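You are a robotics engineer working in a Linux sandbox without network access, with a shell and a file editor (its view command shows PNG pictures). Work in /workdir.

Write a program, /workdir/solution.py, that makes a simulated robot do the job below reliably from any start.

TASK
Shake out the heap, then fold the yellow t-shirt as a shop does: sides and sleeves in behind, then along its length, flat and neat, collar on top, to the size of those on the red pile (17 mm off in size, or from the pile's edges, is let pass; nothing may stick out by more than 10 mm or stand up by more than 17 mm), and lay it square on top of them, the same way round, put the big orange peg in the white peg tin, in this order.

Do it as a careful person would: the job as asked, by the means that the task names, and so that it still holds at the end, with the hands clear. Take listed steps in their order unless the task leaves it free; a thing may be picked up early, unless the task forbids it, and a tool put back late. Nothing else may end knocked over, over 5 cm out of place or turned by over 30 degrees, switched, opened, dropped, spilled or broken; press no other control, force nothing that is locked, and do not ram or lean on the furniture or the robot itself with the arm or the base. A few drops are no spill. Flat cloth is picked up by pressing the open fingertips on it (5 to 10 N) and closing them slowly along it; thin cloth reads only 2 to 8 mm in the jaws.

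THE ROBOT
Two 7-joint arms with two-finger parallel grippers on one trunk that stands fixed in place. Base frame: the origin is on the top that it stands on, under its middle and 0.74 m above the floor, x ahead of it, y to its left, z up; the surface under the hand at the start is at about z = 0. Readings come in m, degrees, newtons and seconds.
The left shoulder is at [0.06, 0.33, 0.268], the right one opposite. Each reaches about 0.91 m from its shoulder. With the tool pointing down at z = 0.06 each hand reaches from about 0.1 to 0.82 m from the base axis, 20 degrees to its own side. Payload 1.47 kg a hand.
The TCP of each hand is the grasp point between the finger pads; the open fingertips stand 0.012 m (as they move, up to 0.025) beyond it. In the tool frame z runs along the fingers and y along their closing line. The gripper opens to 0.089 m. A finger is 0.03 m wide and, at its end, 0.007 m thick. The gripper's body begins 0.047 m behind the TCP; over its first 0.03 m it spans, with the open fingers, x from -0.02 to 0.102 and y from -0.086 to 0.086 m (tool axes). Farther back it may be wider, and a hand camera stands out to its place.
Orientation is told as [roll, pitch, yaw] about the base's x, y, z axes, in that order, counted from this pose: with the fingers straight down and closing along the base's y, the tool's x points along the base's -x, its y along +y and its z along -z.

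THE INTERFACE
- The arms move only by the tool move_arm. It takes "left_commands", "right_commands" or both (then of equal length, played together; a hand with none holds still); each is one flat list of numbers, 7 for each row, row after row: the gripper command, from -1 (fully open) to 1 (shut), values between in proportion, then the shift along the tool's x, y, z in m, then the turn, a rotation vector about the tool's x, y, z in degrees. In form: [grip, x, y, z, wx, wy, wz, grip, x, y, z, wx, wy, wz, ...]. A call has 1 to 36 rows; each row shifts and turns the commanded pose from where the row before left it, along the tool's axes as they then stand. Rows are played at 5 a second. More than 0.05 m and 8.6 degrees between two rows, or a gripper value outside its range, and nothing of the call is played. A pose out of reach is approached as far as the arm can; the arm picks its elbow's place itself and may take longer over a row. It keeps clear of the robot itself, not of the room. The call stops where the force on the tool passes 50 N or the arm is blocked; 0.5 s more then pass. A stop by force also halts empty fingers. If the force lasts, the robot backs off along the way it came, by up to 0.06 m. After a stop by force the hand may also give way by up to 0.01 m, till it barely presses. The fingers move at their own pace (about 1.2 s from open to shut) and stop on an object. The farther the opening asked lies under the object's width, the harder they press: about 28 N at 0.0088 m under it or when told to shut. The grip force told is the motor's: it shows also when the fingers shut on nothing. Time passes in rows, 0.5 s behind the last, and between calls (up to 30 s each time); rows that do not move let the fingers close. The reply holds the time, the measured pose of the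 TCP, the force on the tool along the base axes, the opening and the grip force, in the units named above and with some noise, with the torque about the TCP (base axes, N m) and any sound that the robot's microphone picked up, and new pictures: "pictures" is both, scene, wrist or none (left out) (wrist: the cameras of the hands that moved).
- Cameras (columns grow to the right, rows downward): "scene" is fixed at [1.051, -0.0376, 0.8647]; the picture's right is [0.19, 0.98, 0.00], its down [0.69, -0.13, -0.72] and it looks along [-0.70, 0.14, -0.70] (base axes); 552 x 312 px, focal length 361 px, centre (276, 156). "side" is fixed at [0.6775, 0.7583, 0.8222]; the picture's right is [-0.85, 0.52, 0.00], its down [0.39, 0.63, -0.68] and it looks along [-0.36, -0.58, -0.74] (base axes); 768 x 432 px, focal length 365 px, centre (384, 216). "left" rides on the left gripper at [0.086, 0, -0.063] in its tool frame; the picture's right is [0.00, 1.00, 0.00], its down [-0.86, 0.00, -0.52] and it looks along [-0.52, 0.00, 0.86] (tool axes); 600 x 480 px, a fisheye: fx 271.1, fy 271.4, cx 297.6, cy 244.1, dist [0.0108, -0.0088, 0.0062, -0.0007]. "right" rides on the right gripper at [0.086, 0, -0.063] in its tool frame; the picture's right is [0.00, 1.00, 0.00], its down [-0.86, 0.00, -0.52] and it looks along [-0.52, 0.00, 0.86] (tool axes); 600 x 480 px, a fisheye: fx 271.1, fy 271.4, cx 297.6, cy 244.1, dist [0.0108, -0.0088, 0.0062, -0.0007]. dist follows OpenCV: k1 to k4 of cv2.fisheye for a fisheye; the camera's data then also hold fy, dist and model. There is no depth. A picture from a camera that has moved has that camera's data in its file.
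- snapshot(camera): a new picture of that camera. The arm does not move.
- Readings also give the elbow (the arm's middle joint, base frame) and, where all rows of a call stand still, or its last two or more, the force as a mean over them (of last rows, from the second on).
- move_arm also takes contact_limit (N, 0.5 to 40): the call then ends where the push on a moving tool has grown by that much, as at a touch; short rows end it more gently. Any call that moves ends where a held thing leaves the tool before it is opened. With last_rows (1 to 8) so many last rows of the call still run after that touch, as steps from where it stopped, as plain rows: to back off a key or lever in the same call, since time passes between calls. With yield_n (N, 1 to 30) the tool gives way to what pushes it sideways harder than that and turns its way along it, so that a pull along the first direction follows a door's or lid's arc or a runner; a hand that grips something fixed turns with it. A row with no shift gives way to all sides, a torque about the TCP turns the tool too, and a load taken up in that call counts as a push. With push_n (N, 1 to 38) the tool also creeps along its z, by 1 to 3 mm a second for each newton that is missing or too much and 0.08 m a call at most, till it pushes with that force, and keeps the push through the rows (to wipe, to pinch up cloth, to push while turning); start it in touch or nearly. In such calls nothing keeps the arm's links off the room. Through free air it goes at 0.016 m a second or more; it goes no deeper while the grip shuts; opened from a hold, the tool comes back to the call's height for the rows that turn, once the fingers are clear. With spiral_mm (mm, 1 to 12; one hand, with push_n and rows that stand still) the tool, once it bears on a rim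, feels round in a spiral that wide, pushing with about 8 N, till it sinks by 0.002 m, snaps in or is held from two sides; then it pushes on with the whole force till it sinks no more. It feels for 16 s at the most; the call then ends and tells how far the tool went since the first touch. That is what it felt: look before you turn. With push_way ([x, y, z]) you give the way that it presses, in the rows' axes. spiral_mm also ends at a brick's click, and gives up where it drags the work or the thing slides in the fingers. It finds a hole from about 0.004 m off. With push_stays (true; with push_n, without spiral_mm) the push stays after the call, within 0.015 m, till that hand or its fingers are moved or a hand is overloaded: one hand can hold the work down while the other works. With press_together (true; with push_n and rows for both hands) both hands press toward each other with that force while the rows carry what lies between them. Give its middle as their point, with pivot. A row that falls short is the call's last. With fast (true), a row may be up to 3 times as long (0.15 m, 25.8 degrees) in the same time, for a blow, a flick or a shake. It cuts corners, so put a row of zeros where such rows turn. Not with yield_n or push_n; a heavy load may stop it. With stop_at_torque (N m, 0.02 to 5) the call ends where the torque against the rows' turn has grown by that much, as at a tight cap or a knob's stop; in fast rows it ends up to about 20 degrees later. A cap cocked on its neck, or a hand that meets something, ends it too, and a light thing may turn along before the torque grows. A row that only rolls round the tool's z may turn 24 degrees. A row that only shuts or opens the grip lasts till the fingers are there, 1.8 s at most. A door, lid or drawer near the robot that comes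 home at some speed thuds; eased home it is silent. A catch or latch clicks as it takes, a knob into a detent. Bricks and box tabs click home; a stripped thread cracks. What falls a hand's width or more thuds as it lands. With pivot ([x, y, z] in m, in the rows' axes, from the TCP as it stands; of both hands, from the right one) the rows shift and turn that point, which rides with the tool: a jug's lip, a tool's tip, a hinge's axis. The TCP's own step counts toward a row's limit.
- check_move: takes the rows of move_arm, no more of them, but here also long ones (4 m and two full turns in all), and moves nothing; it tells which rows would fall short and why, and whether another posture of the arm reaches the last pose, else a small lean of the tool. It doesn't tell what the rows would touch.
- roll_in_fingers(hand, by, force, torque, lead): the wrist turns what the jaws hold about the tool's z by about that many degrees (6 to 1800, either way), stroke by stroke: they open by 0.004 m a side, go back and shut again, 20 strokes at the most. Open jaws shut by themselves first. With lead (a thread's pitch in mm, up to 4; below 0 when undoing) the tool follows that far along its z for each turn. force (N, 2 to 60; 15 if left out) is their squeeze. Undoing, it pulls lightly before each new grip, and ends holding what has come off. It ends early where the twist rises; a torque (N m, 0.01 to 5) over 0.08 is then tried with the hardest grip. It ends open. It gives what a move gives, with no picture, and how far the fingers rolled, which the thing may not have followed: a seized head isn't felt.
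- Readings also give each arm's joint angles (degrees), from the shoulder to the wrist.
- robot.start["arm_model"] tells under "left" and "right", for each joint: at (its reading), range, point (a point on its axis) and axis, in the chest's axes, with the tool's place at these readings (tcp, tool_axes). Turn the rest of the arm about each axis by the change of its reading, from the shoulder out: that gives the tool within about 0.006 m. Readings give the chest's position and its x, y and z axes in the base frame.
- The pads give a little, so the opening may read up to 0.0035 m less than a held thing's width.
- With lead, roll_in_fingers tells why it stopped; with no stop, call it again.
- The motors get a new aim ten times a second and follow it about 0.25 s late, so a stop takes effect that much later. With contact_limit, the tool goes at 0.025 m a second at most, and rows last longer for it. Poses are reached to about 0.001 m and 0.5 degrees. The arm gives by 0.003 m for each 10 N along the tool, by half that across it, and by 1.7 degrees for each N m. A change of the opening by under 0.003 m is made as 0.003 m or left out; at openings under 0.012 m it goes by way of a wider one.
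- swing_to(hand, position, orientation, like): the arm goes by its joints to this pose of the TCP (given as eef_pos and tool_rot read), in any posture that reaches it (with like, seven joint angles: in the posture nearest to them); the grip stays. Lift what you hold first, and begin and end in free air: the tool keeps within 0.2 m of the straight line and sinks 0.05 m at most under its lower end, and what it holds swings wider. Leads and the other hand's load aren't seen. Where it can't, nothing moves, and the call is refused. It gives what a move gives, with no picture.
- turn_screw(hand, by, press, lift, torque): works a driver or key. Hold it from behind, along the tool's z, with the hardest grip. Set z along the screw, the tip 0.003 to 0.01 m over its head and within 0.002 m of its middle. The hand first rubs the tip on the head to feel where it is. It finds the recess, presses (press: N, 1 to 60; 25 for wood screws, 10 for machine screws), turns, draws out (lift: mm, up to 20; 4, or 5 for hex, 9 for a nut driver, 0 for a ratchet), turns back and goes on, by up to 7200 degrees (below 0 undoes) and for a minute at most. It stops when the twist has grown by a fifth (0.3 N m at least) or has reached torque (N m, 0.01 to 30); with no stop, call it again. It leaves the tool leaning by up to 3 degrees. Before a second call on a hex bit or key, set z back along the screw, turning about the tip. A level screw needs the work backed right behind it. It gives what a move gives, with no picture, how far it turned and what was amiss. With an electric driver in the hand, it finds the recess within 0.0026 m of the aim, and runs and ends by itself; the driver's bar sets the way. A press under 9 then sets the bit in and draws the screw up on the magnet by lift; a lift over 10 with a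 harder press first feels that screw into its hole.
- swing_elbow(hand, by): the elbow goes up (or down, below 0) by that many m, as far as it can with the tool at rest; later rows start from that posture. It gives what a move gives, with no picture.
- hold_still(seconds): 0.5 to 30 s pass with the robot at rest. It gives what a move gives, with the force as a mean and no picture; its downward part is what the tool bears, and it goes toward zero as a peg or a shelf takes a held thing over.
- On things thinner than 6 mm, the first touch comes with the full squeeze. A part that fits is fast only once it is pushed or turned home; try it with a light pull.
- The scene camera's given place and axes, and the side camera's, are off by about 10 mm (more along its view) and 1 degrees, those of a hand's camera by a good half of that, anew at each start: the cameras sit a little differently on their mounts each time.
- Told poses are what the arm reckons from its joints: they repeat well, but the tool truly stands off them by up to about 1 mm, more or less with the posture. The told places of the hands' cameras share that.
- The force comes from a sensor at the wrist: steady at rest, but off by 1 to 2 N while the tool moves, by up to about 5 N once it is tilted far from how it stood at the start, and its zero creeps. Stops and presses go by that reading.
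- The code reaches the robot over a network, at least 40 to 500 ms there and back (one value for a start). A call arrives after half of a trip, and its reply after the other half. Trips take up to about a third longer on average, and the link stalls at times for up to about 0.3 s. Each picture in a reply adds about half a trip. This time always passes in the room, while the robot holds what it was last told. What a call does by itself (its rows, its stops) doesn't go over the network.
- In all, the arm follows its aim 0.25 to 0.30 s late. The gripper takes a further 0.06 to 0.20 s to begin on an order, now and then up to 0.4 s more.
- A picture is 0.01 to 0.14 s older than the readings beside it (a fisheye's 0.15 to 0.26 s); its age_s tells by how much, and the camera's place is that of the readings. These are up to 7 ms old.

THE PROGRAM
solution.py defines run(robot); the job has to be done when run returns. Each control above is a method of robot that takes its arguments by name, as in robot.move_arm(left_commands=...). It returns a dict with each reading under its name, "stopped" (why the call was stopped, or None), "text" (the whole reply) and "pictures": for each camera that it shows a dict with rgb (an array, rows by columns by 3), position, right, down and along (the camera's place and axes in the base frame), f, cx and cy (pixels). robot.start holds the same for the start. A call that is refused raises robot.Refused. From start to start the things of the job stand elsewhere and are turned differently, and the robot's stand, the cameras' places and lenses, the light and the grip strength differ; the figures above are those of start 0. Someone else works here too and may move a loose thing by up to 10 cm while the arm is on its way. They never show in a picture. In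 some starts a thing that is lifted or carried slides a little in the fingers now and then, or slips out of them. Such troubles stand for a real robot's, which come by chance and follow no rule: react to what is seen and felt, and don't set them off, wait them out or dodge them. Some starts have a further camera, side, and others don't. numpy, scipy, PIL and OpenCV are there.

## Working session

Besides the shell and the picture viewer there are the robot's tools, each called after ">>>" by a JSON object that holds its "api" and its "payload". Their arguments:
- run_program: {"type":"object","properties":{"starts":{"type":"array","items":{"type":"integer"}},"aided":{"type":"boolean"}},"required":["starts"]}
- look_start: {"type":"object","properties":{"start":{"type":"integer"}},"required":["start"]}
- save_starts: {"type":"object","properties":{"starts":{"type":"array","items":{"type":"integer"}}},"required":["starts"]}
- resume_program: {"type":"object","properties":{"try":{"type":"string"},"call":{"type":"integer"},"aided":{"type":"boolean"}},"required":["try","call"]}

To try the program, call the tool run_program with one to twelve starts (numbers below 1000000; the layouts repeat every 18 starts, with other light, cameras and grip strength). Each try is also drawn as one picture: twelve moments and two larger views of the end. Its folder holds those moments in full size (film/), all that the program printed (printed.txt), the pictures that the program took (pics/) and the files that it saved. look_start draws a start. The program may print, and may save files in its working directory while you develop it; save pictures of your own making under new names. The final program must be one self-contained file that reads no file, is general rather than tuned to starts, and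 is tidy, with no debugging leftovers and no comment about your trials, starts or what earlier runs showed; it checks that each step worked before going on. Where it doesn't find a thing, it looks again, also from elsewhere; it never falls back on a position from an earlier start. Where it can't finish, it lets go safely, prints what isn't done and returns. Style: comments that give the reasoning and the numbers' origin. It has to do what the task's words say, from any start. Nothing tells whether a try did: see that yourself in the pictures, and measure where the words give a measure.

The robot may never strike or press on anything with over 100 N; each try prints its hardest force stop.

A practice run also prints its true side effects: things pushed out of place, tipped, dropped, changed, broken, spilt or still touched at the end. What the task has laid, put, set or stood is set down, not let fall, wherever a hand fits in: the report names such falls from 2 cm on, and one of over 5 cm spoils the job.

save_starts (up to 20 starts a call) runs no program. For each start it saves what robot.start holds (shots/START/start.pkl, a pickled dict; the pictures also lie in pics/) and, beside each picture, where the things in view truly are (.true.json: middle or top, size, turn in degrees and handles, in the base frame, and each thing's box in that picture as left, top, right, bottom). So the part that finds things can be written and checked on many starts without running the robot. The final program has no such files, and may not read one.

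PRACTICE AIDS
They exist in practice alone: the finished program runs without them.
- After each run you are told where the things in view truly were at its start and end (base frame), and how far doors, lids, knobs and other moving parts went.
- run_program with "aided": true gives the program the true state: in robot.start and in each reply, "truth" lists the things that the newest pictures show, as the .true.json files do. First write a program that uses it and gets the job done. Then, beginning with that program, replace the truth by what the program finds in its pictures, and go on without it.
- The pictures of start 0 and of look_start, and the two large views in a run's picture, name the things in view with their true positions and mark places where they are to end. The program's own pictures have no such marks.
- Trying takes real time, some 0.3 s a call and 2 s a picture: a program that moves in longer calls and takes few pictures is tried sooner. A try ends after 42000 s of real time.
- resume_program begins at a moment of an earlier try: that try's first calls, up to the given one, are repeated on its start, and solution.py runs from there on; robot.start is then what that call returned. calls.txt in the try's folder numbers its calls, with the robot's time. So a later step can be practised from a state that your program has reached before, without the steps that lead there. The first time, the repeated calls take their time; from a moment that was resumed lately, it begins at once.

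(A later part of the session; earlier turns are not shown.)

View /workdir/view/a.png

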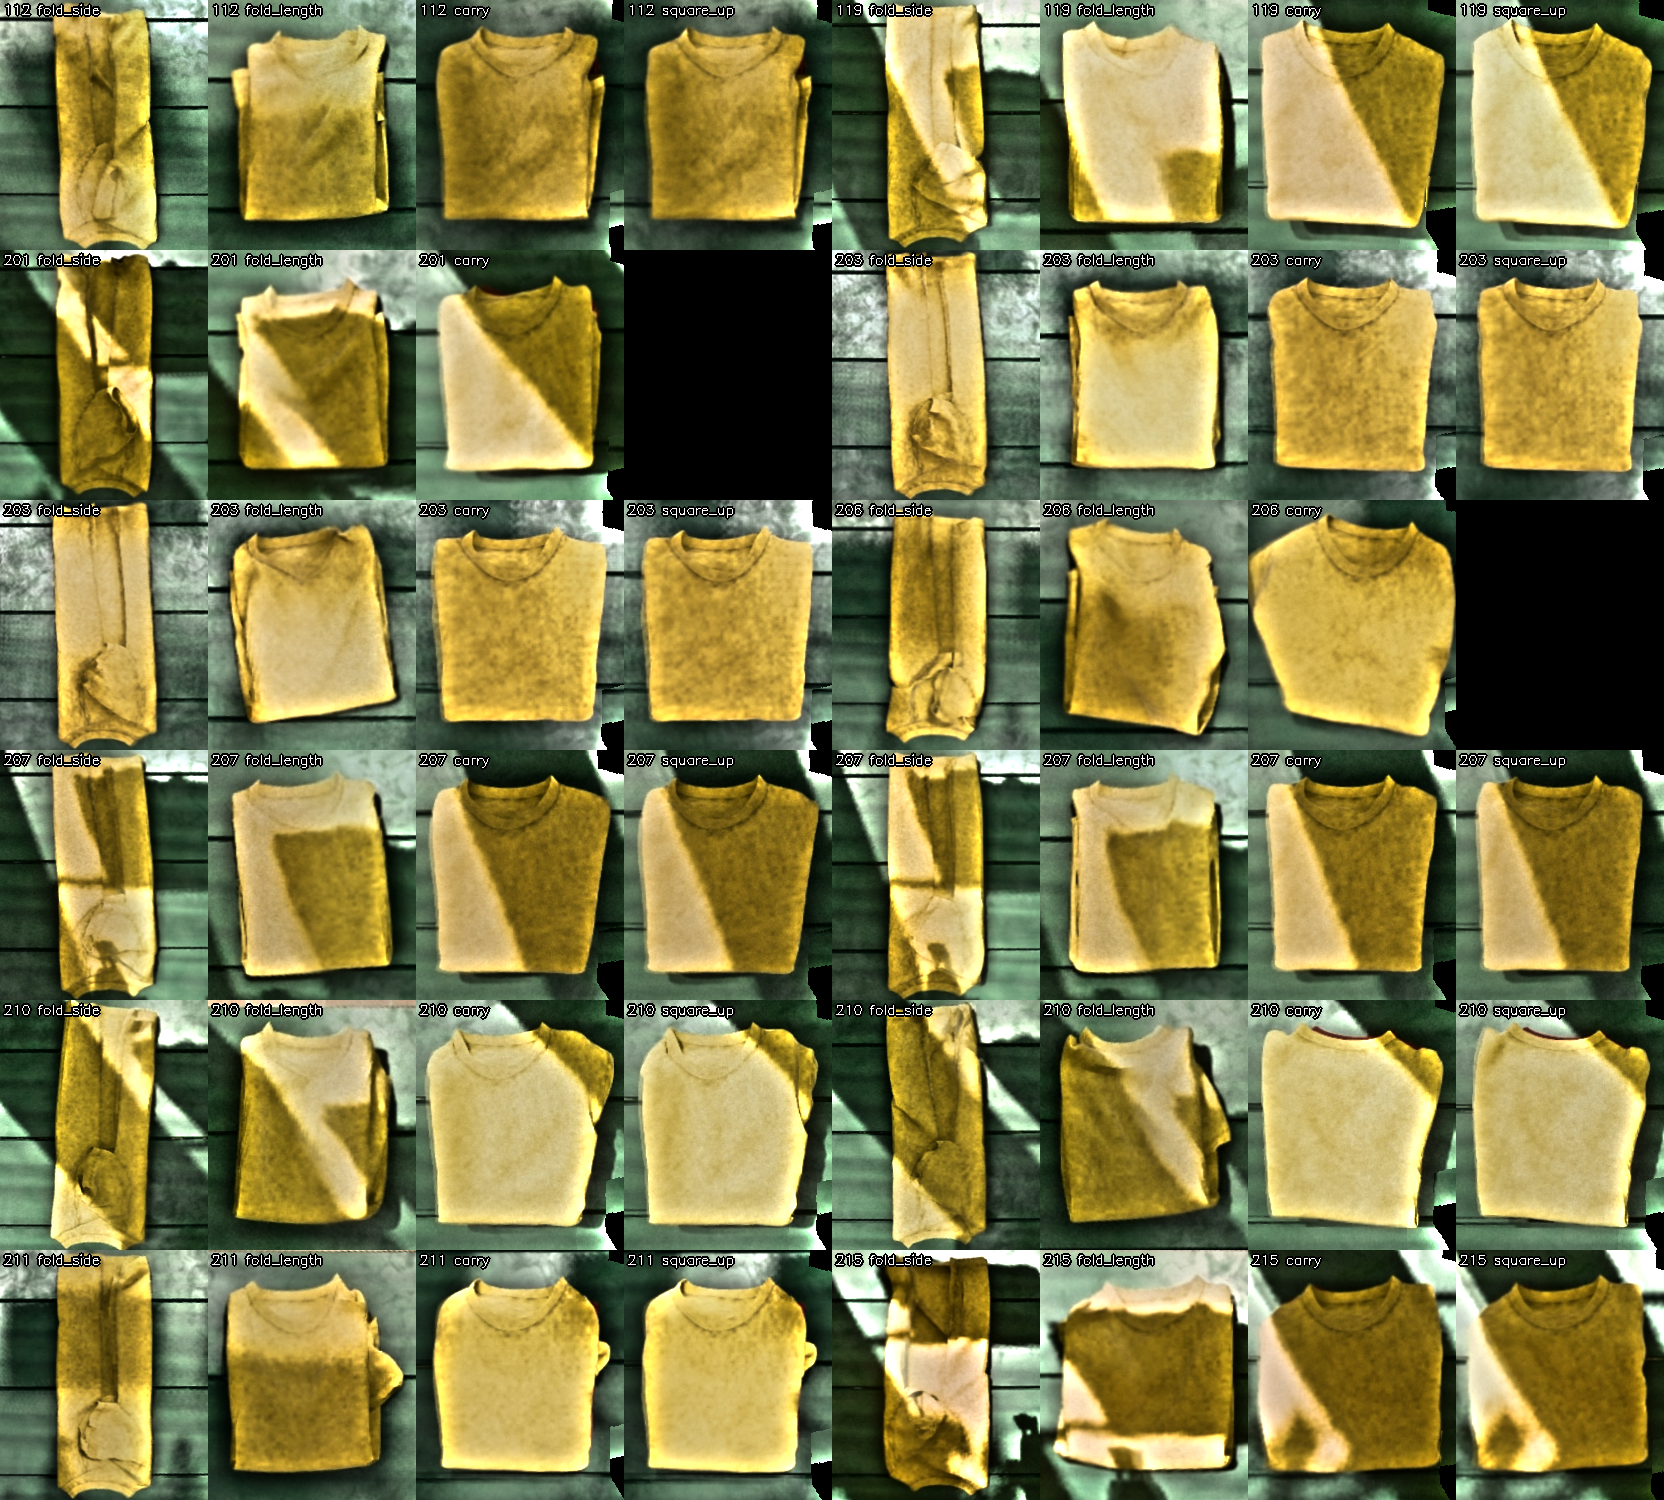

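```bash
cd /workdir/runs; for r in 026_start211 026_start210 022_start12 022_start13; do echo == $r; grep -n "fold_length" $r/log.txt | head -3; n=$(grep -n "fold_length" $r/log.txt | head -1 | cut -d: -f1); sed -n "$((n-6)),$((n+22))p" $r/log.txt | cut -c1-260 | grep -v "^      >" ; done 2>&1 | head -130
```

```text
== 026_start211
266:#78 move_ fold_length/take t=217.4 (+3.3) real 44 
269:#79 move_ fold_length/take t=220.2 (+2.8) real 136 
272:#80 move_ fold_and_stack/fold_length t=223.8 (+3.6) real 111 
      l [ 0.392 -0.096  0.26 ] yaw 90 lean [ 0. -0.] F [-0.1, 0.1, 0.0] o 0.089 q [45, 12, 8, 93, -2, 75, 143]
      r [ 0.392 -0.317  0.261] yaw -90 lean [-0. -0.] F [-0.2, -0.1, -0.1] o 0.0883 q [26, -30, -19, 134, -10, 76, 102]
      Y corners [[0.194, -0.248, 0.005], [0.603, -0.243, 0.012], [0.606, -0.081, 0.011], [0.193, -0.081, 0.006]] own [[0.604, -0.156, 0.015], [0.593, -0.196, 0.015], [0.269, -0.127, 0.029], [0.286, -0.22, 0.011]] neck [0.189, -0.159, 0.002] top 0.034 open 0.47
      R [0.291, 0.226, 0.031] -101.0
      R [0.286, 0.225, 0.01] -104.0
   KEEP 10 ['fold_side'] (array([ 0.397, -0.165]), np.float64(0.072))
#78 move_ fold_length/take t=217.4 (+3.3) real 44 
      l [ 0.191 -0.105  0.016] yaw 86 lean [  3. -20.] F [0.3, 0.1, -0.2] o 0.0451 q [56, 12, 17, 150, 11, 0, 148]
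      r [ 0.201 -0.253  0.015] yaw -90 lean [  3. -20.] F [-0.1, 0.1, 0.2] o 0.0445 q [35, -31, 18, 180, -9, 43, 147]
#79 move_ fold_length/take t=220.2 (+2.8) real 136 
      l [ 0.209 -0.105  0.015] yaw 86 lean [  7. -20.] F [0.3, 0.1, -0.2] o 0.0016 q [73, 12, 0, 150, 8, -4, 151]
      r [ 0.22  -0.253  0.013] yaw -90 lean [  7. -20.] F [0.1, 0.1, -0.1] o 0.0051 q [31, -29, 21, 180, -14, 38, 150]
#80 move_ fold_and_stack/fold_length t=223.8 (+3.6) real 111 
      l [ 0.511 -0.105  0.137] yaw 86 lean [-8. -6.] F [-0.3, 0.1, -0.4] o 0.0016 q [47, 36, -10, 77, 16, 70, 119]
      r [ 0.508 -0.251  0.132] yaw -90 lean [-8. -7.] F [-0.1, 0.3, -0.4] o 0.0048 q [18, 10, -6, 116, -4, 64, 104]
#81 move_ fold_and_stack/fold_length t=227.3 (+3.5) real 100 
      l [ 0.652 -0.103  0.095] yaw 86 lean [ -0. -11.] F [0.3, 0.0, -0.1] o 0.0346 q [37, 60, -8, 46, 18, 70, 113]
      r [ 0.642 -0.251  0.097] yaw -90 lean [-15.   0.] F [0.2, 0.0, -0.1] o 0.0349 q [10, 44, -5, 70, 5, 82, 94]
#82 move_ views_of/part t=229.1 (+1.8) real 6 
      l [ 0.652 -0.078  0.125] yaw 86 lean [ 4. -3.] F [-0.1, 0.3, -0.2] o 0.0346 q [41, 55, -13, 49, 11, 72, 116]
      r [ 0.643 -0.277  0.126] yaw -90 lean [ 0. -0.] F [-0.2, -0.1, -0.2] o 0.0349 q [12, 26, -7, 95, 3, 59, 93]
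#83 move_ search/views_of t=231.8 (+2.7) real 10 
      l [ 0.512 -0.055  0.262] yaw 90 lean [0. 0.] F [-0.2, -0.1, -0.4] o 0.089 q [52, 25, -16, 75, 7, 81, 127]
      r [ 0.511 -0.275  0.259] yaw -90 lean [0. 0.] F [0.4, 0.1, -0.3] o 0.0883 q [14, -5, -7, 113, 0, 72, 97]
      Y corners [[0.43, -0.25, 0.004], [0.652, -0.208, 0.021], [0.631, -0.076, 0.009], [0.423, -0.076, 0.018]] own [[0.603, -0.155, 0.011], [0.597, -0.191, 0.015], [0.531, -0.281, 0.007], [0.503, -0.181, 0.017]] neck [0.636, -0.156, 0.003] top 0.039 open 0.27
      R [0.291, 0.226, 0.031] -101.0
   KEEP 11 ['fold_length'] (array([ 0.528, -0.164]), np.float64(0.0397))
   PACKET [ 0.533 -0.167] collar az 1.5  0.187 x 0.229 out 0.018
SAY folded 0.187 x 0.229 out 0.018 t 231
== 026_start210
259:#75 move_ fold_length/take t=210.1 (+2.8) real 23 
262:#76 move_ fold_length/take t=212.3 (+2.2) real 96 
265:#77 move_ fold_and_stack/fold_length t=216.3 (+4.0) real 194 
      l [ 0.385 -0.122  0.26 ] yaw 90 lean [-0.  0.] F [0.3, 0.0, 0.2] o 0.0888 q [52, 16, 2, 88, 0, 77, 144]
      r [ 0.386 -0.34   0.261] yaw -90 lean [0. 0.] F [0.0, 0.0, 0.0] o 0.0888 q [-15, -31, 10, 135, 6, 75, 83]
      Y corners [[0.596, -0.287, 0.005], [0.611, -0.118, 0.01], [0.193, -0.094, 0.004], [0.186, -0.261, 0.008]] own [[0.606, -0.179, 0.011], [0.596, -0.236, 0.019], [0.282, -0.138, 0.023], [0.277, -0.194, 0.018]] neck [0.183, -0.174, 0.002] top 0.029 open 0.49
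      R [0.301, 0.212, 0.031] -79.0
      R [0.294, 0.203, 0.01] -80.0
   KEEP 10 ['fold_side'] (array([ 0.396, -0.189]), np.float64(0.0716))
#75 move_ fold_length/take t=210.1 (+2.8) real 23 
      l [ 0.195 -0.117  0.017] yaw 86 lean [  1. -25.] F [0.1, -0.4, 0.2] o 0.0456 q [50, 16, 31, 143, 67, -5, 96]
      r [ 0.192 -0.269  0.016] yaw -93 lean [  2. -25.] F [0.8, -0.3, 1.2] o 0.0452 q [28, -30, 31, 179, -2, 47, 147]
#76 move_ fold_length/take t=212.3 (+2.2) real 96 
      l [ 0.214 -0.117  0.015] yaw 86 lean [  5. -25.] F [0.2, -0.6, 1.0] o 0.0036 q [46, 19, 36, 142, 71, -12, 90]
      r [ 0.21  -0.269  0.014] yaw -93 lean [  6. -26.] F [0.5, -0.2, 1.2] o 0.0032 q [28, -28, 28, 179, -11, 44, 153]
#77 move_ fold_and_stack/fold_length t=216.3 (+4.0) real 194 
      l [ 0.511 -0.132  0.138] yaw 86 lean [-8. -7.] F [0.0, -0.6, 0.1] o 0.0036 q [54, 41, -20, 71, 25, 73, 117]
      r [ 0.5   -0.283  0.135] yaw -93 lean [-8. -8.] F [0.1, 0.2, 0.3] o 0.0032 q [10, 7, -1, 119, -7, 64, 105]
#78 move_ fold_and_stack/fold_length t=219.7 (+3.4) real 106 
      l [ 0.649 -0.139  0.098] yaw 86 lean [  3. -13.] F [0.0, -0.1, 0.4] o 0.0344 q [43, 61, -17, 45, 26, 66, 113]
      r [ 0.637 -0.291  0.097] yaw -93 lean [-15.   1.] F [-0.2, -0.1, 0.2] o 0.0352 q [4, 41, -2, 75, 3, 79, 95]
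#79 move_ search/views_of t=222.5 (+2.8) real 9 
      l [ 0.516 -0.084  0.261] yaw 89 lean [-0. -0.] F [0.2, -0.1, 0.2] o 0.0888 q [60, 32, -27, 67, 14, 84, 124]
      r [ 0.515 -0.305  0.262] yaw -90 lean [ 0. -0.] F [0.0, 0.1, 0.1] o 0.0884 q [5, -4, -2, 112, 0, 72, 93]
      Y corners [[0.647, -0.269, 0.027], [0.645, -0.112, 0.002], [0.431, -0.101, 0.012], [0.438, -0.273, 0.031]] own [[0.608, -0.18, 0.009], [0.599, -0.231, 0.013], [0.549, -0.206, 0.014], [0.551, -0.235, 0.022]] neck [0.649, -0.189, 0.002] top 0.047 open 0.27
      R [0.301, 0.212, 0.031] -79.0
#80 swing raise_elbow/swing t=223.8 (+1.3) real 3 
      l [ 0.516 -0.085  0.261] yaw 90 lean [-0.  0.] F [0.3, 0.1, 0.3] o 0.0888 q [46, 30, -6, 67, 3, 84, 130]
   KEEP 11 ['fold_length'] (array([ 0.536, -0.194]), np.float64(0.0388))
   PACKET [ 0.54  -0.197] collar az -2.7  0.179 x 0.232 out 0.002
SAY folded 0.179 x 0.232 out 0.002 t 223
#81 move_ stereo/alone t=225.7 (+1.9) real 4 
== 022_start12
268:#78 move_ fold_length/take t=207.3 (+3.2) real 24 
271:#79 move_ fold_length/take t=210.0 (+2.7) real 215 
274:#80 move_ fold_and_stack/fold_length t=213.7 (+3.7) real 198 
#76 move_ <lambda>/stereo t=201.9 (+1.7) real 8 
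      l [ 0.34  -0.204  0.211] yaw 90 lean [ 4. 16.] F [0.1, 0.3, 0.3] o 0.0887 q [50, 48, 37, 51, -34, 102, 167]
      Y corners [[0.592, -0.249, 0.004], [0.601, -0.09, 0.008], [0.191, -0.07, 0.01], [0.18, -0.236, 0.005]] own [[0.594, -0.17, 0.018], [0.586, -0.221, 0.02], [0.278, -0.127, 0.021], [0.28, -0.196, 0.012]] neck [0.181, -0.157, 0.002] top 0.032 open 0.49
#77 move_ <lambda>/stereo t=204.1 (+2.2) real 9 
      l [ 0.4   -0.205  0.211] yaw 90 lean [ 9. 12.] F [0.4, 0.3, 0.4] o 0.0887 q [45, 48, 38, 53, -39, 96, 164]
      Y corners [[0.592, -0.249, 0.004], [0.601, -0.09, 0.008], [0.191, -0.07, 0.01], [0.18, -0.236, 0.005]] own [[0.594, -0.17, 0.018], [0.586, -0.221, 0.02], [0.278, -0.127, 0.021], [0.28, -0.196, 0.012]] neck [0.181, -0.157, 0.002] top 0.032 open 0.49
#78 move_ fold_length/take t=207.3 (+3.2) real 24 
      l [ 0.19  -0.084  0.026] yaw 86 lean [  2. -20.] F [0.6, -0.1, -0.1] o 0.0447 q [27, 9, 41, 154, -11, 0, 163]
      r [ 0.188 -0.235  0.025] yaw -92 lean [  2. -20.] F [0.6, 0.0, 0.5] o 0.0447 q [30, -34, 34, 177, 7, 48, 143]
#79 move_ fold_length/take t=210.0 (+2.7) real 215 
      l [ 0.208 -0.084  0.014] yaw 86 lean [  6. -20.] F [0.2, -0.6, 0.2] o 0.0025 q [62, 10, 9, 154, 9, -5, 148]
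      r [ 0.206 -0.234  0.014] yaw -92 lean [  6. -20.] F [0.3, 0.0, 1.2] o 0.0035 q [32, -28, 28, 178, -6, 40, 152]
#80 move_ fold_and_stack/fold_length t=213.7 (+3.7) real 198 
      l [ 0.504 -0.093  0.137] yaw 87 lean [-8. -6.] F [0.2, -0.3, 0.1] o 0.0025 q [36, 33, 5, 82, 8, 67, 124]
      r [ 0.499 -0.244  0.134] yaw -92 lean [-8. -6.] F [0.3, 0.5, 0.3] o 0.0035 q [13, 8, 0, 118, -5, 64, 108]
#81 move_ fold_and_stack/fold_length t=217.1 (+3.4) real 100 
      l [ 0.643 -0.095  0.097] yaw 86 lean [-1. -9.] F [0.0, -0.1, 0.1] o 0.0345 q [32, 58, 3, 48, 6, 70, 118]
      r [ 0.636 -0.248  0.096] yaw -92 lean [-15.   0.] F [0.5, 0.3, 0.3] o 0.0345 q [7, 42, 0, 73, 2, 80, 98]
#82 move_ search/views_of t=219.8 (+2.7) real 10 
      l [ 0.509 -0.059  0.261] yaw 90 lean [0. 0.] F [0.2, 0.0, 0.3] o 0.0887 q [41, 24, 0, 76, 0, 80, 131]
      r [ 0.508 -0.278  0.261] yaw -90 lean [-0.  0.] F [0.3, 0.2, 0.4] o 0.0887 q [8, -5, -1, 113, 0, 72, 97]
      Y corners [[0.624, -0.253, 0.011], [0.629, -0.087, 0.002], [0.427, -0.073, 0.017], [0.411, -0.246, 0.019]] own [[0.594, -0.174, 0.014], [0.59, -0.218, 0.007], [0.528, -0.262, 0.009], [0.505, -0.189, 0.004]] neck [0.631, -0.169, 0.002] top 0.038 open 0.27
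      R [0.301, 0.213, 0.031] -79.0
      R [0.294, 0.204, 0.01] -80.0
   KEEP 12 ['fold_length'] (array([ 0.521, -0.17 ]), np.float64(0.0384))
   PACKET [ 0.526 -0.17 ] collar az -1.8  0.181 x 0.224 out 0.005
SAY folded 0.181 x 0.224 out 0.005 t 219
#83 move_ stereo/alone t=221.9 (+2.1) real 5 
      r [ 0.36  -0.494  0.259] yaw -90 lean [0. 0.] F [0.5, -0.4, 0.5] o 0.0887 q [-4, -29, -20, 133, -10, 74, 71]
== 022_start13
271:#80 move_ fold_length/take t=218.1 (+3.2) real 20 
274:#81 move_ fold_length/take t=221.2 (+3.1) real 225 
277:#82 move_ fold_and_stack/fold_length t=224.9 (+3.7) real 153 
#78 move_ <lambda>/stereo t=213.3 (+1.7) real 7 
      l [ 0.333 -0.201  0.21 ] yaw 90 lean [ 4. 17.] F [0.4, -0.3, 0.3] o 0.0887 q [51, 46, 33, 53, -31, 102, 167]
      Y corners [[0.18, -0.247, 0.005], [0.592, -0.241, 0.005], [0.604, -0.092, 0.002], [0.187, -0.071, 0.011]] own [[0.594, -0.141, 0.009], [0.586, -0.198, 0.019], [0.261, -0.118, 0.028], [0.268, -0.214, 0.013]] neck [0.176, -0.158, 0.002] top 0.035 open 0.5
#79 move_ <lambda>/stereo t=214.9 (+1.6) real 6 
      l [ 0.393 -0.201  0.21 ] yaw 90 lean [ 8. 13.] F [0.3, -0.1, 0.3] o 0.0887 q [48, 47, 31, 52, -33, 96, 162]
      Y corners [[0.18, -0.247, 0.005], [0.592, -0.241, 0.005], [0.604, -0.092, 0.002], [0.187, -0.071, 0.011]] own [[0.594, -0.141, 0.009], [0.586, -0.198, 0.019], [0.261, -0.118, 0.028], [0.268, -0.214, 0.013]] neck [0.176, -0.158, 0.002] top 0.035 open 0.5
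#80 move_ fold_length/take t=218.1 (+3.2) real 20 
      l [ 0.181 -0.087  0.025] yaw 85 lean [  3. -20.] F [0.6, 0.8, -1.2] o 0.0452 q [37, 8, 33, 154, -10, -1, 164]
      r [ 0.183 -0.237  0.025] yaw -90 lean [  3. -20.] F [-0.1, -0.3, -0.4] o 0.0456 q [34, -35, 30, 178, 5, 49, 144]
#81 move_ fold_length/take t=221.2 (+3.1) real 225 
      l [ 0.198 -0.087  0.013] yaw 85 lean [  7. -20.] F [0.4, 0.2, -1.6] o 0.0029 q [74, 10, -2, 154, 3, -5, 154]
      r [ 0.2   -0.237  0.013] yaw -90 lean [  7. -20.] F [0.0, 0.3, -0.3] o 0.0032 q [36, -29, 25, 179, -7, 41, 152]
#82 move_ fold_and_stack/fold_length t=224.9 (+3.7) real 153 
      l [ 0.503 -0.087  0.14 ] yaw 85 lean [-8. -6.] F [-0.2, -0.3, 0.0] o 0.0029 q [44, 32, -6, 84, 14, 67, 118]
      r [ 0.5   -0.236  0.139] yaw -90 lean [-8. -6.] F [0.1, 0.4, -0.2] o 0.0032 q [18, 8, -4, 117, -4, 64, 106]
#83 move_ fold_and_stack/fold_length t=228.4 (+3.5) real 105 
      l [ 0.643 -0.086  0.097] yaw 85 lean [-2. -9.] F [0.6, 0.7, -0.1] o 0.0348 q [35, 57, -6, 49, 15, 71, 113]
      r [ 0.64  -0.236  0.098] yaw -90 lean [-15.  -0.] F [0.0, 0.1, -0.2] o 0.0352 q [11, 43, -4, 71, 5, 81, 96]
#84 move_ views_of/part t=230.3 (+1.9) real 5 
      l [ 0.643 -0.061  0.127] yaw 85 lean [ 1. -1.] F [0.3, 0.3, -0.3] o 0.0348 q [38, 55, -10, 48, 8, 76, 116]
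      r [ 0.641 -0.261  0.129] yaw -90 lean [0. 0.] F [-0.1, 0.1, -0.2] o 0.0352 q [12, 26, -6, 95, 3, 59, 95]
#85 move_ search/views_of t=232.4 (+2.1) real 9 
      l [ 0.508 -0.051  0.26 ] yaw 90 lean [-0.  0.] F [0.1, 0.4, -0.2] o 0.0887 q [49, 23, -12, 78, 5, 80, 128]
      r [ 0.508 -0.271  0.26 ] yaw -90 lean [-0.  0.] F [-0.2, 0.1, -0.1] o 0.0887 q [14, -5, -6, 113, 0, 72, 98]
      Y corners [[0.623, -0.245, 0.006], [0.631, -0.067, 0.002], [0.426, -0.065, 0.024], [0.416, -0.231, 0.019]] own [[0.596, -0.145, 0.007], [0.586, -0.195, 0.006], [0.535, -0.213, 0.01], [0.542, -0.203, 0.028]] neck [0.632, -0.152, 0.002] top 0.046 open 0.27
      R [0.291, 0.225, 0.031] -102.0
      R [0.286, 0.225, 0.01] -104.0
```

```bash
cd /workdir; ls; ls src exp tools old; wc -l src/* job.py; cat tools/build.sh
```

```text
__pycache__
base.py
exp
job.py
old
pics
runs
shots
solution.py
src
start0
tools
view
vis.py
exp:
dry.py
e005.py
e011.py
e013.py
e014.py
e015.py
e016.py
e017.py
e018.py
e019.py
e020.py
e021.py
e022.py
e023.py
e024.py
reach.py
stereo.py

old:
src_014
src_020
src_022
src_023
src_024pre

src:
dev.py
p1_motion.py
p2_vision.py
p3_job.py

tools:
bleach.py
bleach2.py
bleach3.py
bleach4.py
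build.sh
cal2.py
cal3.py
cal4.py
chk.py
data.py
edges.py
ext.py
geo.py
hem2.py
hem3.py
hem4.py
hm.py
hs.py
kv.py
layouts.py
m1.py
mock.py
mock2.py
mock3.py
mock4.py
mock5.py
montage.py
pk.py
pv.py
seq.py
slv.py
slv2.py
stage.py
states.py
tin2.py
tin3.py
tin4.py
tv.py
    53 src/dev.py
   315 src/p1_motion.py
   457 src/p2_vision.py
   661 src/p3_job.py
  1433 job.py
  2919 total
#!/bin/sh
# build.sh [dev suffix]: job.py from the parts; solution.py = job.py (+ dev suffix)
cd /workdir; cat src/p1_motion.py src/p2_vision.py src/p3_job.py > job.py
if [ -n "$1" ]; then cat job.py src/dev.py $1 > solution.py; fi
```

```bash
cd /workdir; cat src/p1_motion.py
```

```text
"""Shake out a heaped t-shirt, fold it as a shop does, lay it on the red pile, put the peg in its tin.

Only the two hand cameras are used, since washing hangs in front of the fixed one. Lengths are in m and
angles in degrees, in the base frame, where the table top is z = 0.
"""
import contextlib
import itertools

import cv2
import numpy as np
from scipy import ndimage
from scipy.spatial import cKDTree
from scipy.spatial.transform import Rotation

UP = np.array([0.0, 0.0, 1.0])
BOTH = ("left", "right")
SIDE = {"left": 1, "right": -1}
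SIDES = np.array([1.0, -1.0])


class Setback(Exception):
    """A step did not come off. The hands let go, and the work goes on from a new look."""


def unit(v):
    return v / (np.linalg.norm(v, axis=-1, keepdims=True) + 1e-12)


def flat(v):
    """Points or directions of two or three numbers, laid into the table's plane."""
    v = np.asarray(v, float)
    return np.concatenate([v[..., :2], np.zeros(v.shape[:-1] + (1,))], axis=-1)


def heading(angle):
    angle = np.radians(angle)
    return np.stack([np.cos(angle), np.sin(angle), 0 * angle], axis=-1)


def azimuth(v):
    return np.degrees(np.arctan2(v[..., 1], v[..., 0]))


def wrap(angle, period=360):
    return (angle + period / 2) % period - period / 2


def angle_between(a, b):
    return abs(wrap(azimuth(a) - azimuth(b)))


def column(values):
    """One number for each hand, shaped so that it scales one vector for each hand."""
    return np.reshape(values, (-1, 1))


# ---------------------------------------------------------------------------------------------------------
# Moving. A pose is seven numbers: the place of the shut fingertips, the yaw (the azimuth of the hand's camera
# side), the lean (a level vector, as long as the angle by which the fingers point that way), and the gap.
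# ---------------------------------------------------------------------------------------------------------

OPEN = 0.089          # the widest gap of the fingers
FINGER_WIDTH = 0.029
TIP = 0.0245          # shut fingertips stand this far beyond the TCP
WRIST = 0.27          # from the TCP back to the wrist, by the arm's model
WRIST_OFFSET = 0.076  # the model's sideways step from the wrist to the forearm
SPAN = (0.145, 0.638)  # from shoulder to forearm's end, a little inside what the elbow's range allows
WRIST_TURN = 160      # the last joint turns 170 degrees either way from the arm's azimuth; 10 are kept in hand
ROW_SHIFT, ROW_TURN = 0.049, 8.5
ROWS_A_CALL = 14
SHOULDER = {hand: np.array([0.06, 0.33 * SIDE[hand], 0.268]) for hand in BOTH}
HAND_DOWN = np.diag([-1.0, 1.0, -1.0])  # the tool's axes at roll, pitch and yaw 0


def tip_rise(gap):
    """How much higher than shut ones the fingertips stand at this gap: they swing on links of 0.055 m."""
    return TIP + 0.030 - np.sqrt(0.055 ** 2 - (gap / 2 - 0.009) ** 2)


def tool_axes(yaw, lean):
    upright = np.column_stack([heading(yaw), np.cross(-UP, heading(yaw)), -UP])
    return Rotation.from_rotvec(np.cross(-UP, lean), degrees=True).as_matrix() @ upright


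def span(hand, tip, lean):
    """How far the arm is stretched, from the shoulder to the forearm's end, when the fingertips are at `tip`."""
    fingers = tool_axes(0.0, lean)[:, 2]
    wrist = tip - (TIP + WRIST) * fingers - SHOULDER[hand]
    along = wrist @ fingers
    return np.hypot(np.linalg.norm(wrist - along * fingers) - WRIST_OFFSET, along)


def tool_frame(hand, pose):
    """The TCP and the axes for a pose; the hand leans out or in as far as it must to reach it."""
    tip, lean = pose[:3], flat(pose[4:6])
    outward = unit(flat(tip - SHOULDER[hand]))
    for _ in range(100):
        stretch = span(hand, tip, lean)
        if SPAN[0] < stretch < SPAN[1]:
            break
        lean = lean + outward * (0.5 if stretch >= SPAN[1] else -0.5)
    axes = tool_axes(pose[3], lean)
    return tip - TIP * axes[:, 2], axes


def stance(hand, edge, inward):
    """The line along which to pinch an edge, and the lean that it takes to reach it.

    A lean along that line would lift one finger off the table, so the hand leans square to it, and the line
    is turned by up to 30 degrees if that helps. The pinch starts 3 and ends 7 degrees aslant by itself.
    """
    choices = itertools.product((0, -15, 15, -30, 30), range(-35, 36, 5))
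    for skew, angle in sorted(choices, key=lambda choice: abs(choice[0]) / 2 + abs(choice[1])):
        line = heading(azimuth(inward) + skew)
        lean = angle * np.cross(UP, line)
        if all(SPAN[0] < span(hand, edge + line * inside, lean + line * aslant) < SPAN[1]
               for inside, aslant in ((0.006, 3), (0.02, 7))):
            return line, lean
    return inward, 0 * UP


def row_between(old, new):
    """The shift and the turn, in the old frame's axes, that lead from one tool frame to the next."""
    turn = Rotation.from_matrix(old[1].T @ new[1]).as_rotvec(degrees=True)
    return old[1].T @ (new[0] - old[0]), turn


def within_turn(hand, place, yaw):
    """The nearest yaw that the last joint can give at this place."""
    arm = azimuth(place - SHOULDER[hand])
    return np.clip(yaw, arm - WRIST_TURN, arm + WRIST_TURN)


class Arms:
    """The robot with its newest readings."""

    def __init__(self, robot):
        self.robot = robot
        self.reading = dict(robot.start)
        self.gap = {hand: OPEN for hand in BOTH}
        self.lean = {hand: np.zeros(2) for hand in BOTH}  # as last asked for, without what reach added to it

    def call(self, control, **arguments):
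        try:
            reply = getattr(self.robot, control)(**arguments)
        except self.robot.Refused as refusal:
            self.reading.update(self.robot.hold_still(seconds=0.5))
            raise Setback(f"the robot refused a move: {refusal}") from refusal
        self.reading.update(reply)
        return reply

    def frame(self, hand):
        axes = Rotation.from_euler("xyz", self.reading[hand + "_tool_rot"], degrees=True).as_matrix()
        return np.array(self.reading[hand + "_eef_pos"], float), axes @ HAND_DOWN

    def pose(self, hand):
        tcp, axes = self.frame(hand)
        tip = tcp + TIP * axes[:, 2]
        lean = unit(flat(axes[:, 2])) * np.degrees(np.arccos(np.clip(-axes[2, 2], -1, 1)))
        upright = Rotation.from_rotvec(np.cross(UP, lean), degrees=True).as_matrix() @ axes
        arm = azimuth(tip - SHOULDER[hand])
        return np.r_[tip, arm + wrap(azimuth(upright[:, 0]) - arm), lean[:2], self.gap[hand]]

    def opening(self, hand):
        return self.reading[hand + "_opening"]

    def swing(self, hand, at, yaw, lean):
        """Goes by the joints into the plain elbow-up posture, from which the yaw has its whole range."""
        tcp, axes = tool_frame(hand, np.r_[at, yaw, lean[:2]])
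        arm = azimuth(tcp - SHOULDER[hand])
        like = [-SIDE[hand] * arm, -25, 0, 130, 0, 85, SIDE[hand] * (yaw - arm)]
        self.call("swing_to", hand=hand, position=tcp.tolist(), like=[float(q) for q in like],
                  orientation=Rotation.from_matrix(axes @ HAND_DOWN).as_euler("xyz", degrees=True).tolist())

    def raise_elbow(self, hand):
        """The upper arm's roll wanders from move to move, till the shoulder locks or the elbows meet.

        This takes it back, and needs free air round the hand. If the robot refuses, the arm stays as it is.
        """
        if abs(self.reading[hand + "_joint angles"][2]) > 20:
            pose = self.pose(hand)
            with contextlib.suppress(Setback):
                self.swing(hand, pose[:3], pose[3], flat(pose[4:6]))

    def move(self, *hands):
        return Move(self, hands)


class Move:
    """A path for one hand, or for two in step. Each argument is one value for all of them or one for each."""

    def __init__(self, arms, hands):
        self.arms, self.hands = arms, hands
        self.lean = np.array([arms.lean[hand] for hand in hands])
        self.restart()

    def restart(self):
        self.poses = [np.array([self.arms.pose(hand) for hand in self.hands])]
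        self.frames = [[self.arms.frame(hand) for hand in self.hands]]

    @property
    def tip(self):
        return self.poses[-1][:, :3]

    @property
    def yaw(self):
        return self.poses[-1][:, 3]

    def to(self, at=None, yaw=None, lean=None, gap=None, rows=1, step=ROW_SHIFT):
        """Goes straight to a pose, in as many rows as the limits of a row ask for."""
        start, goal = self.poses[-1].copy(), self.poses[-1].copy()
        if at is not None:
            goal[:, :3] = at
        if yaw is not None:
            goal[:, 3] = yaw
        if lean is not None:
            self.lean[:] = lean[..., :2]
        if at is not None or lean is not None:
            goal[:, 4:6] = self.lean
        if gap is not None:
            start[:, 6] = goal[:, 6] = gap
        far = max(np.linalg.norm((goal - start)[:, :3], axis=1).max() / step,
                  np.abs(goal - start)[:, 3].max() / ROW_TURN)
        least = max(rows, int(np.ceil(far)))
        for rows in range(least, least + 40):
            poses = np.linspace(start, goal, rows + 1)[1:]
            frames = [[tool_frame(hand, pose) for hand, pose in zip(self.hands, row)] for row in poses]
            steps = [row_between(old, new) for before, after in zip([self.frames[-1]] + frames, frames)
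                     for old, new in zip(before, after)]
            if all(np.linalg.norm(shift) <= max(step, ROW_SHIFT) and np.linalg.norm(turn) <= ROW_TURN
                   for shift, turn in steps):
                self.poses += list(poses)
                self.frames += frames
                return self
        raise Setback("a place is out of reach")

    def by(self, shift, **options):
        return self.to(self.tip + shift, **options)

    def wait(self, rows=1):
        return self.to(rows=rows)

    def play(self, pictures="none", rows_a_call=ROWS_A_CALL, **options):
        """Plays the rows so far and returns the last reply; the path then goes on from where the hands are."""
        count = len(self.poses) - 1
        for part in np.array_split(np.arange(count), -(-count // rows_a_call)):
            commands = {}
            for k, hand in enumerate(self.hands):
                rows = [np.r_[(1 - 2 * self.poses[i + 1][k, 6] / OPEN,
                               *row_between(self.frames[i][k], self.frames[i + 1][k]))] for i in part]
                commands[hand + "_commands"] = np.concatenate(rows).tolist()
                self.arms.gap[hand], self.arms.lean[hand] = self.poses[part[-1] + 1][k, 6], self.lean[k].copy()
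            reply = self.arms.call("move_arm", pictures=pictures if part[-1] == count - 1 else "none",
                                   **commands, **options)
            if reply["stopped"] and "contact_limit" in options:
                break
            short = max(np.linalg.norm(self.arms.frame(hand)[0] - frame[0])
                        for hand, frame in zip(self.hands, self.frames[part[-1] + 1]))
            if reply["stopped"] or short > 0.02:
                raise Setback(reply["stopped"] or "a hand fell short of its place")
        self.restart()
        return reply

    def pinch(self, edge, inward, yaw, sideways, inside=0.024, above=0.06, heights=(0.0, 0.0)):
        """Takes a cloth's edge, one finger pressing it down at `inside` from the edge, the other beside it.

        The hand moves inward while it shuts: the inner finger stays put, and the outer one pushes the edge up
        against it. `heights` are the aims of the outer and the inner fingertip. The outer one has to skim the
        table, so that no layer slips under it, but pressed onto the bare wood it would jam as it slides.
        """
        rise = heights[1] - heights[0]
        tilt = column(np.radians(np.linalg.norm(sideways, axis=-1)))

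        def lean(gap):
            return sideways + inward * np.degrees(np.arcsin(rise / (max(gap, 0.01 + 1.5 * rise) + 0.007)))

        def lower(gap):
            return (UP * np.cos(tilt) - unit(sideways) * np.sin(tilt)) * tip_rise(max(0.02, gap))

        # A finger that leans sideways touches with one corner, so that corner is aimed.
        corner = (unit(sideways) * np.cos(tilt) * np.minimum(1, tilt / 0.2) + UP * np.sin(tilt)) * FINGER_WIDTH / 2
        gap = inside + 0.012
        middle = edge + inward * (inside - gap / 2) + UP * np.mean(heights) + corner
        self.to(middle + UP * above, yaw, lean(gap), gap).to(middle + UP * (0.016 + rise))
        self.to(middle - lower(gap), rows=2).wait()
        rows = round(gap / 0.012)
        for done in np.arange(1, rows + 1) / rows:
            self.to(middle + inward * 0.4 * gap * done - lower(gap * (1 - done + 1 / rows)), None, lean(gap * (1 - done)), 0)
        return self.wait()

    def fold_over(self, end, lean=0, turn=0):
        """Carries pinched cloth over to `end` on a tent-shaped way, on which the flap never pulls at its fold."""
        start, yaw, first = self.tip.copy(), self.yaw.copy(), flat(self.lean)
        half = np.linalg.norm(flat(end - start), axis=1, keepdims=True) / 2
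        rows = max(6, int(np.ceil(half.max() / 0.013)), int(np.abs(turn).max() / 7.5))
        for k in np.arange(1, rows + 1) / rows:
            s = (k + (1 - np.cos(np.pi * k)) / 2) / 2
            height = half * (0.375 * np.sqrt(max(0, 1 - (2 * s - 1) ** 2)) + 0.45 * (1 - abs(2 * s - 1)))
            self.to(start + (end - start) * s + UP * (height + 0.004 * (k < 1)), yaw + turn * k,
                    first * (1 - k) + unit(flat(start - end)) * lean * k)
        return self

    def release(self, way, gap=0.03):
        """Opens, and strokes the bit that stood between the fingers flat along `way` before it rises."""
        dip = gap / 2 * np.sin(np.radians(np.linalg.norm(self.lean, axis=1)))  # of a leaning hand's lower finger
        self.by(UP * column(dip), gap=gap).by(way * 0.012 + UP * 0.003).by(way * 0.012 + UP * 0.008)
        return self.by(way * 0.006 + UP * 0.02).by(UP * 0.045)

    def check_hold(self):
        """Shut fingers read 0 when empty and at least 2 mm on cloth."""
        for hand in self.hands:
            if self.arms.opening(hand) < 0.001:
                raise Setback(f"the {hand} hand holds nothing")
        return self
```

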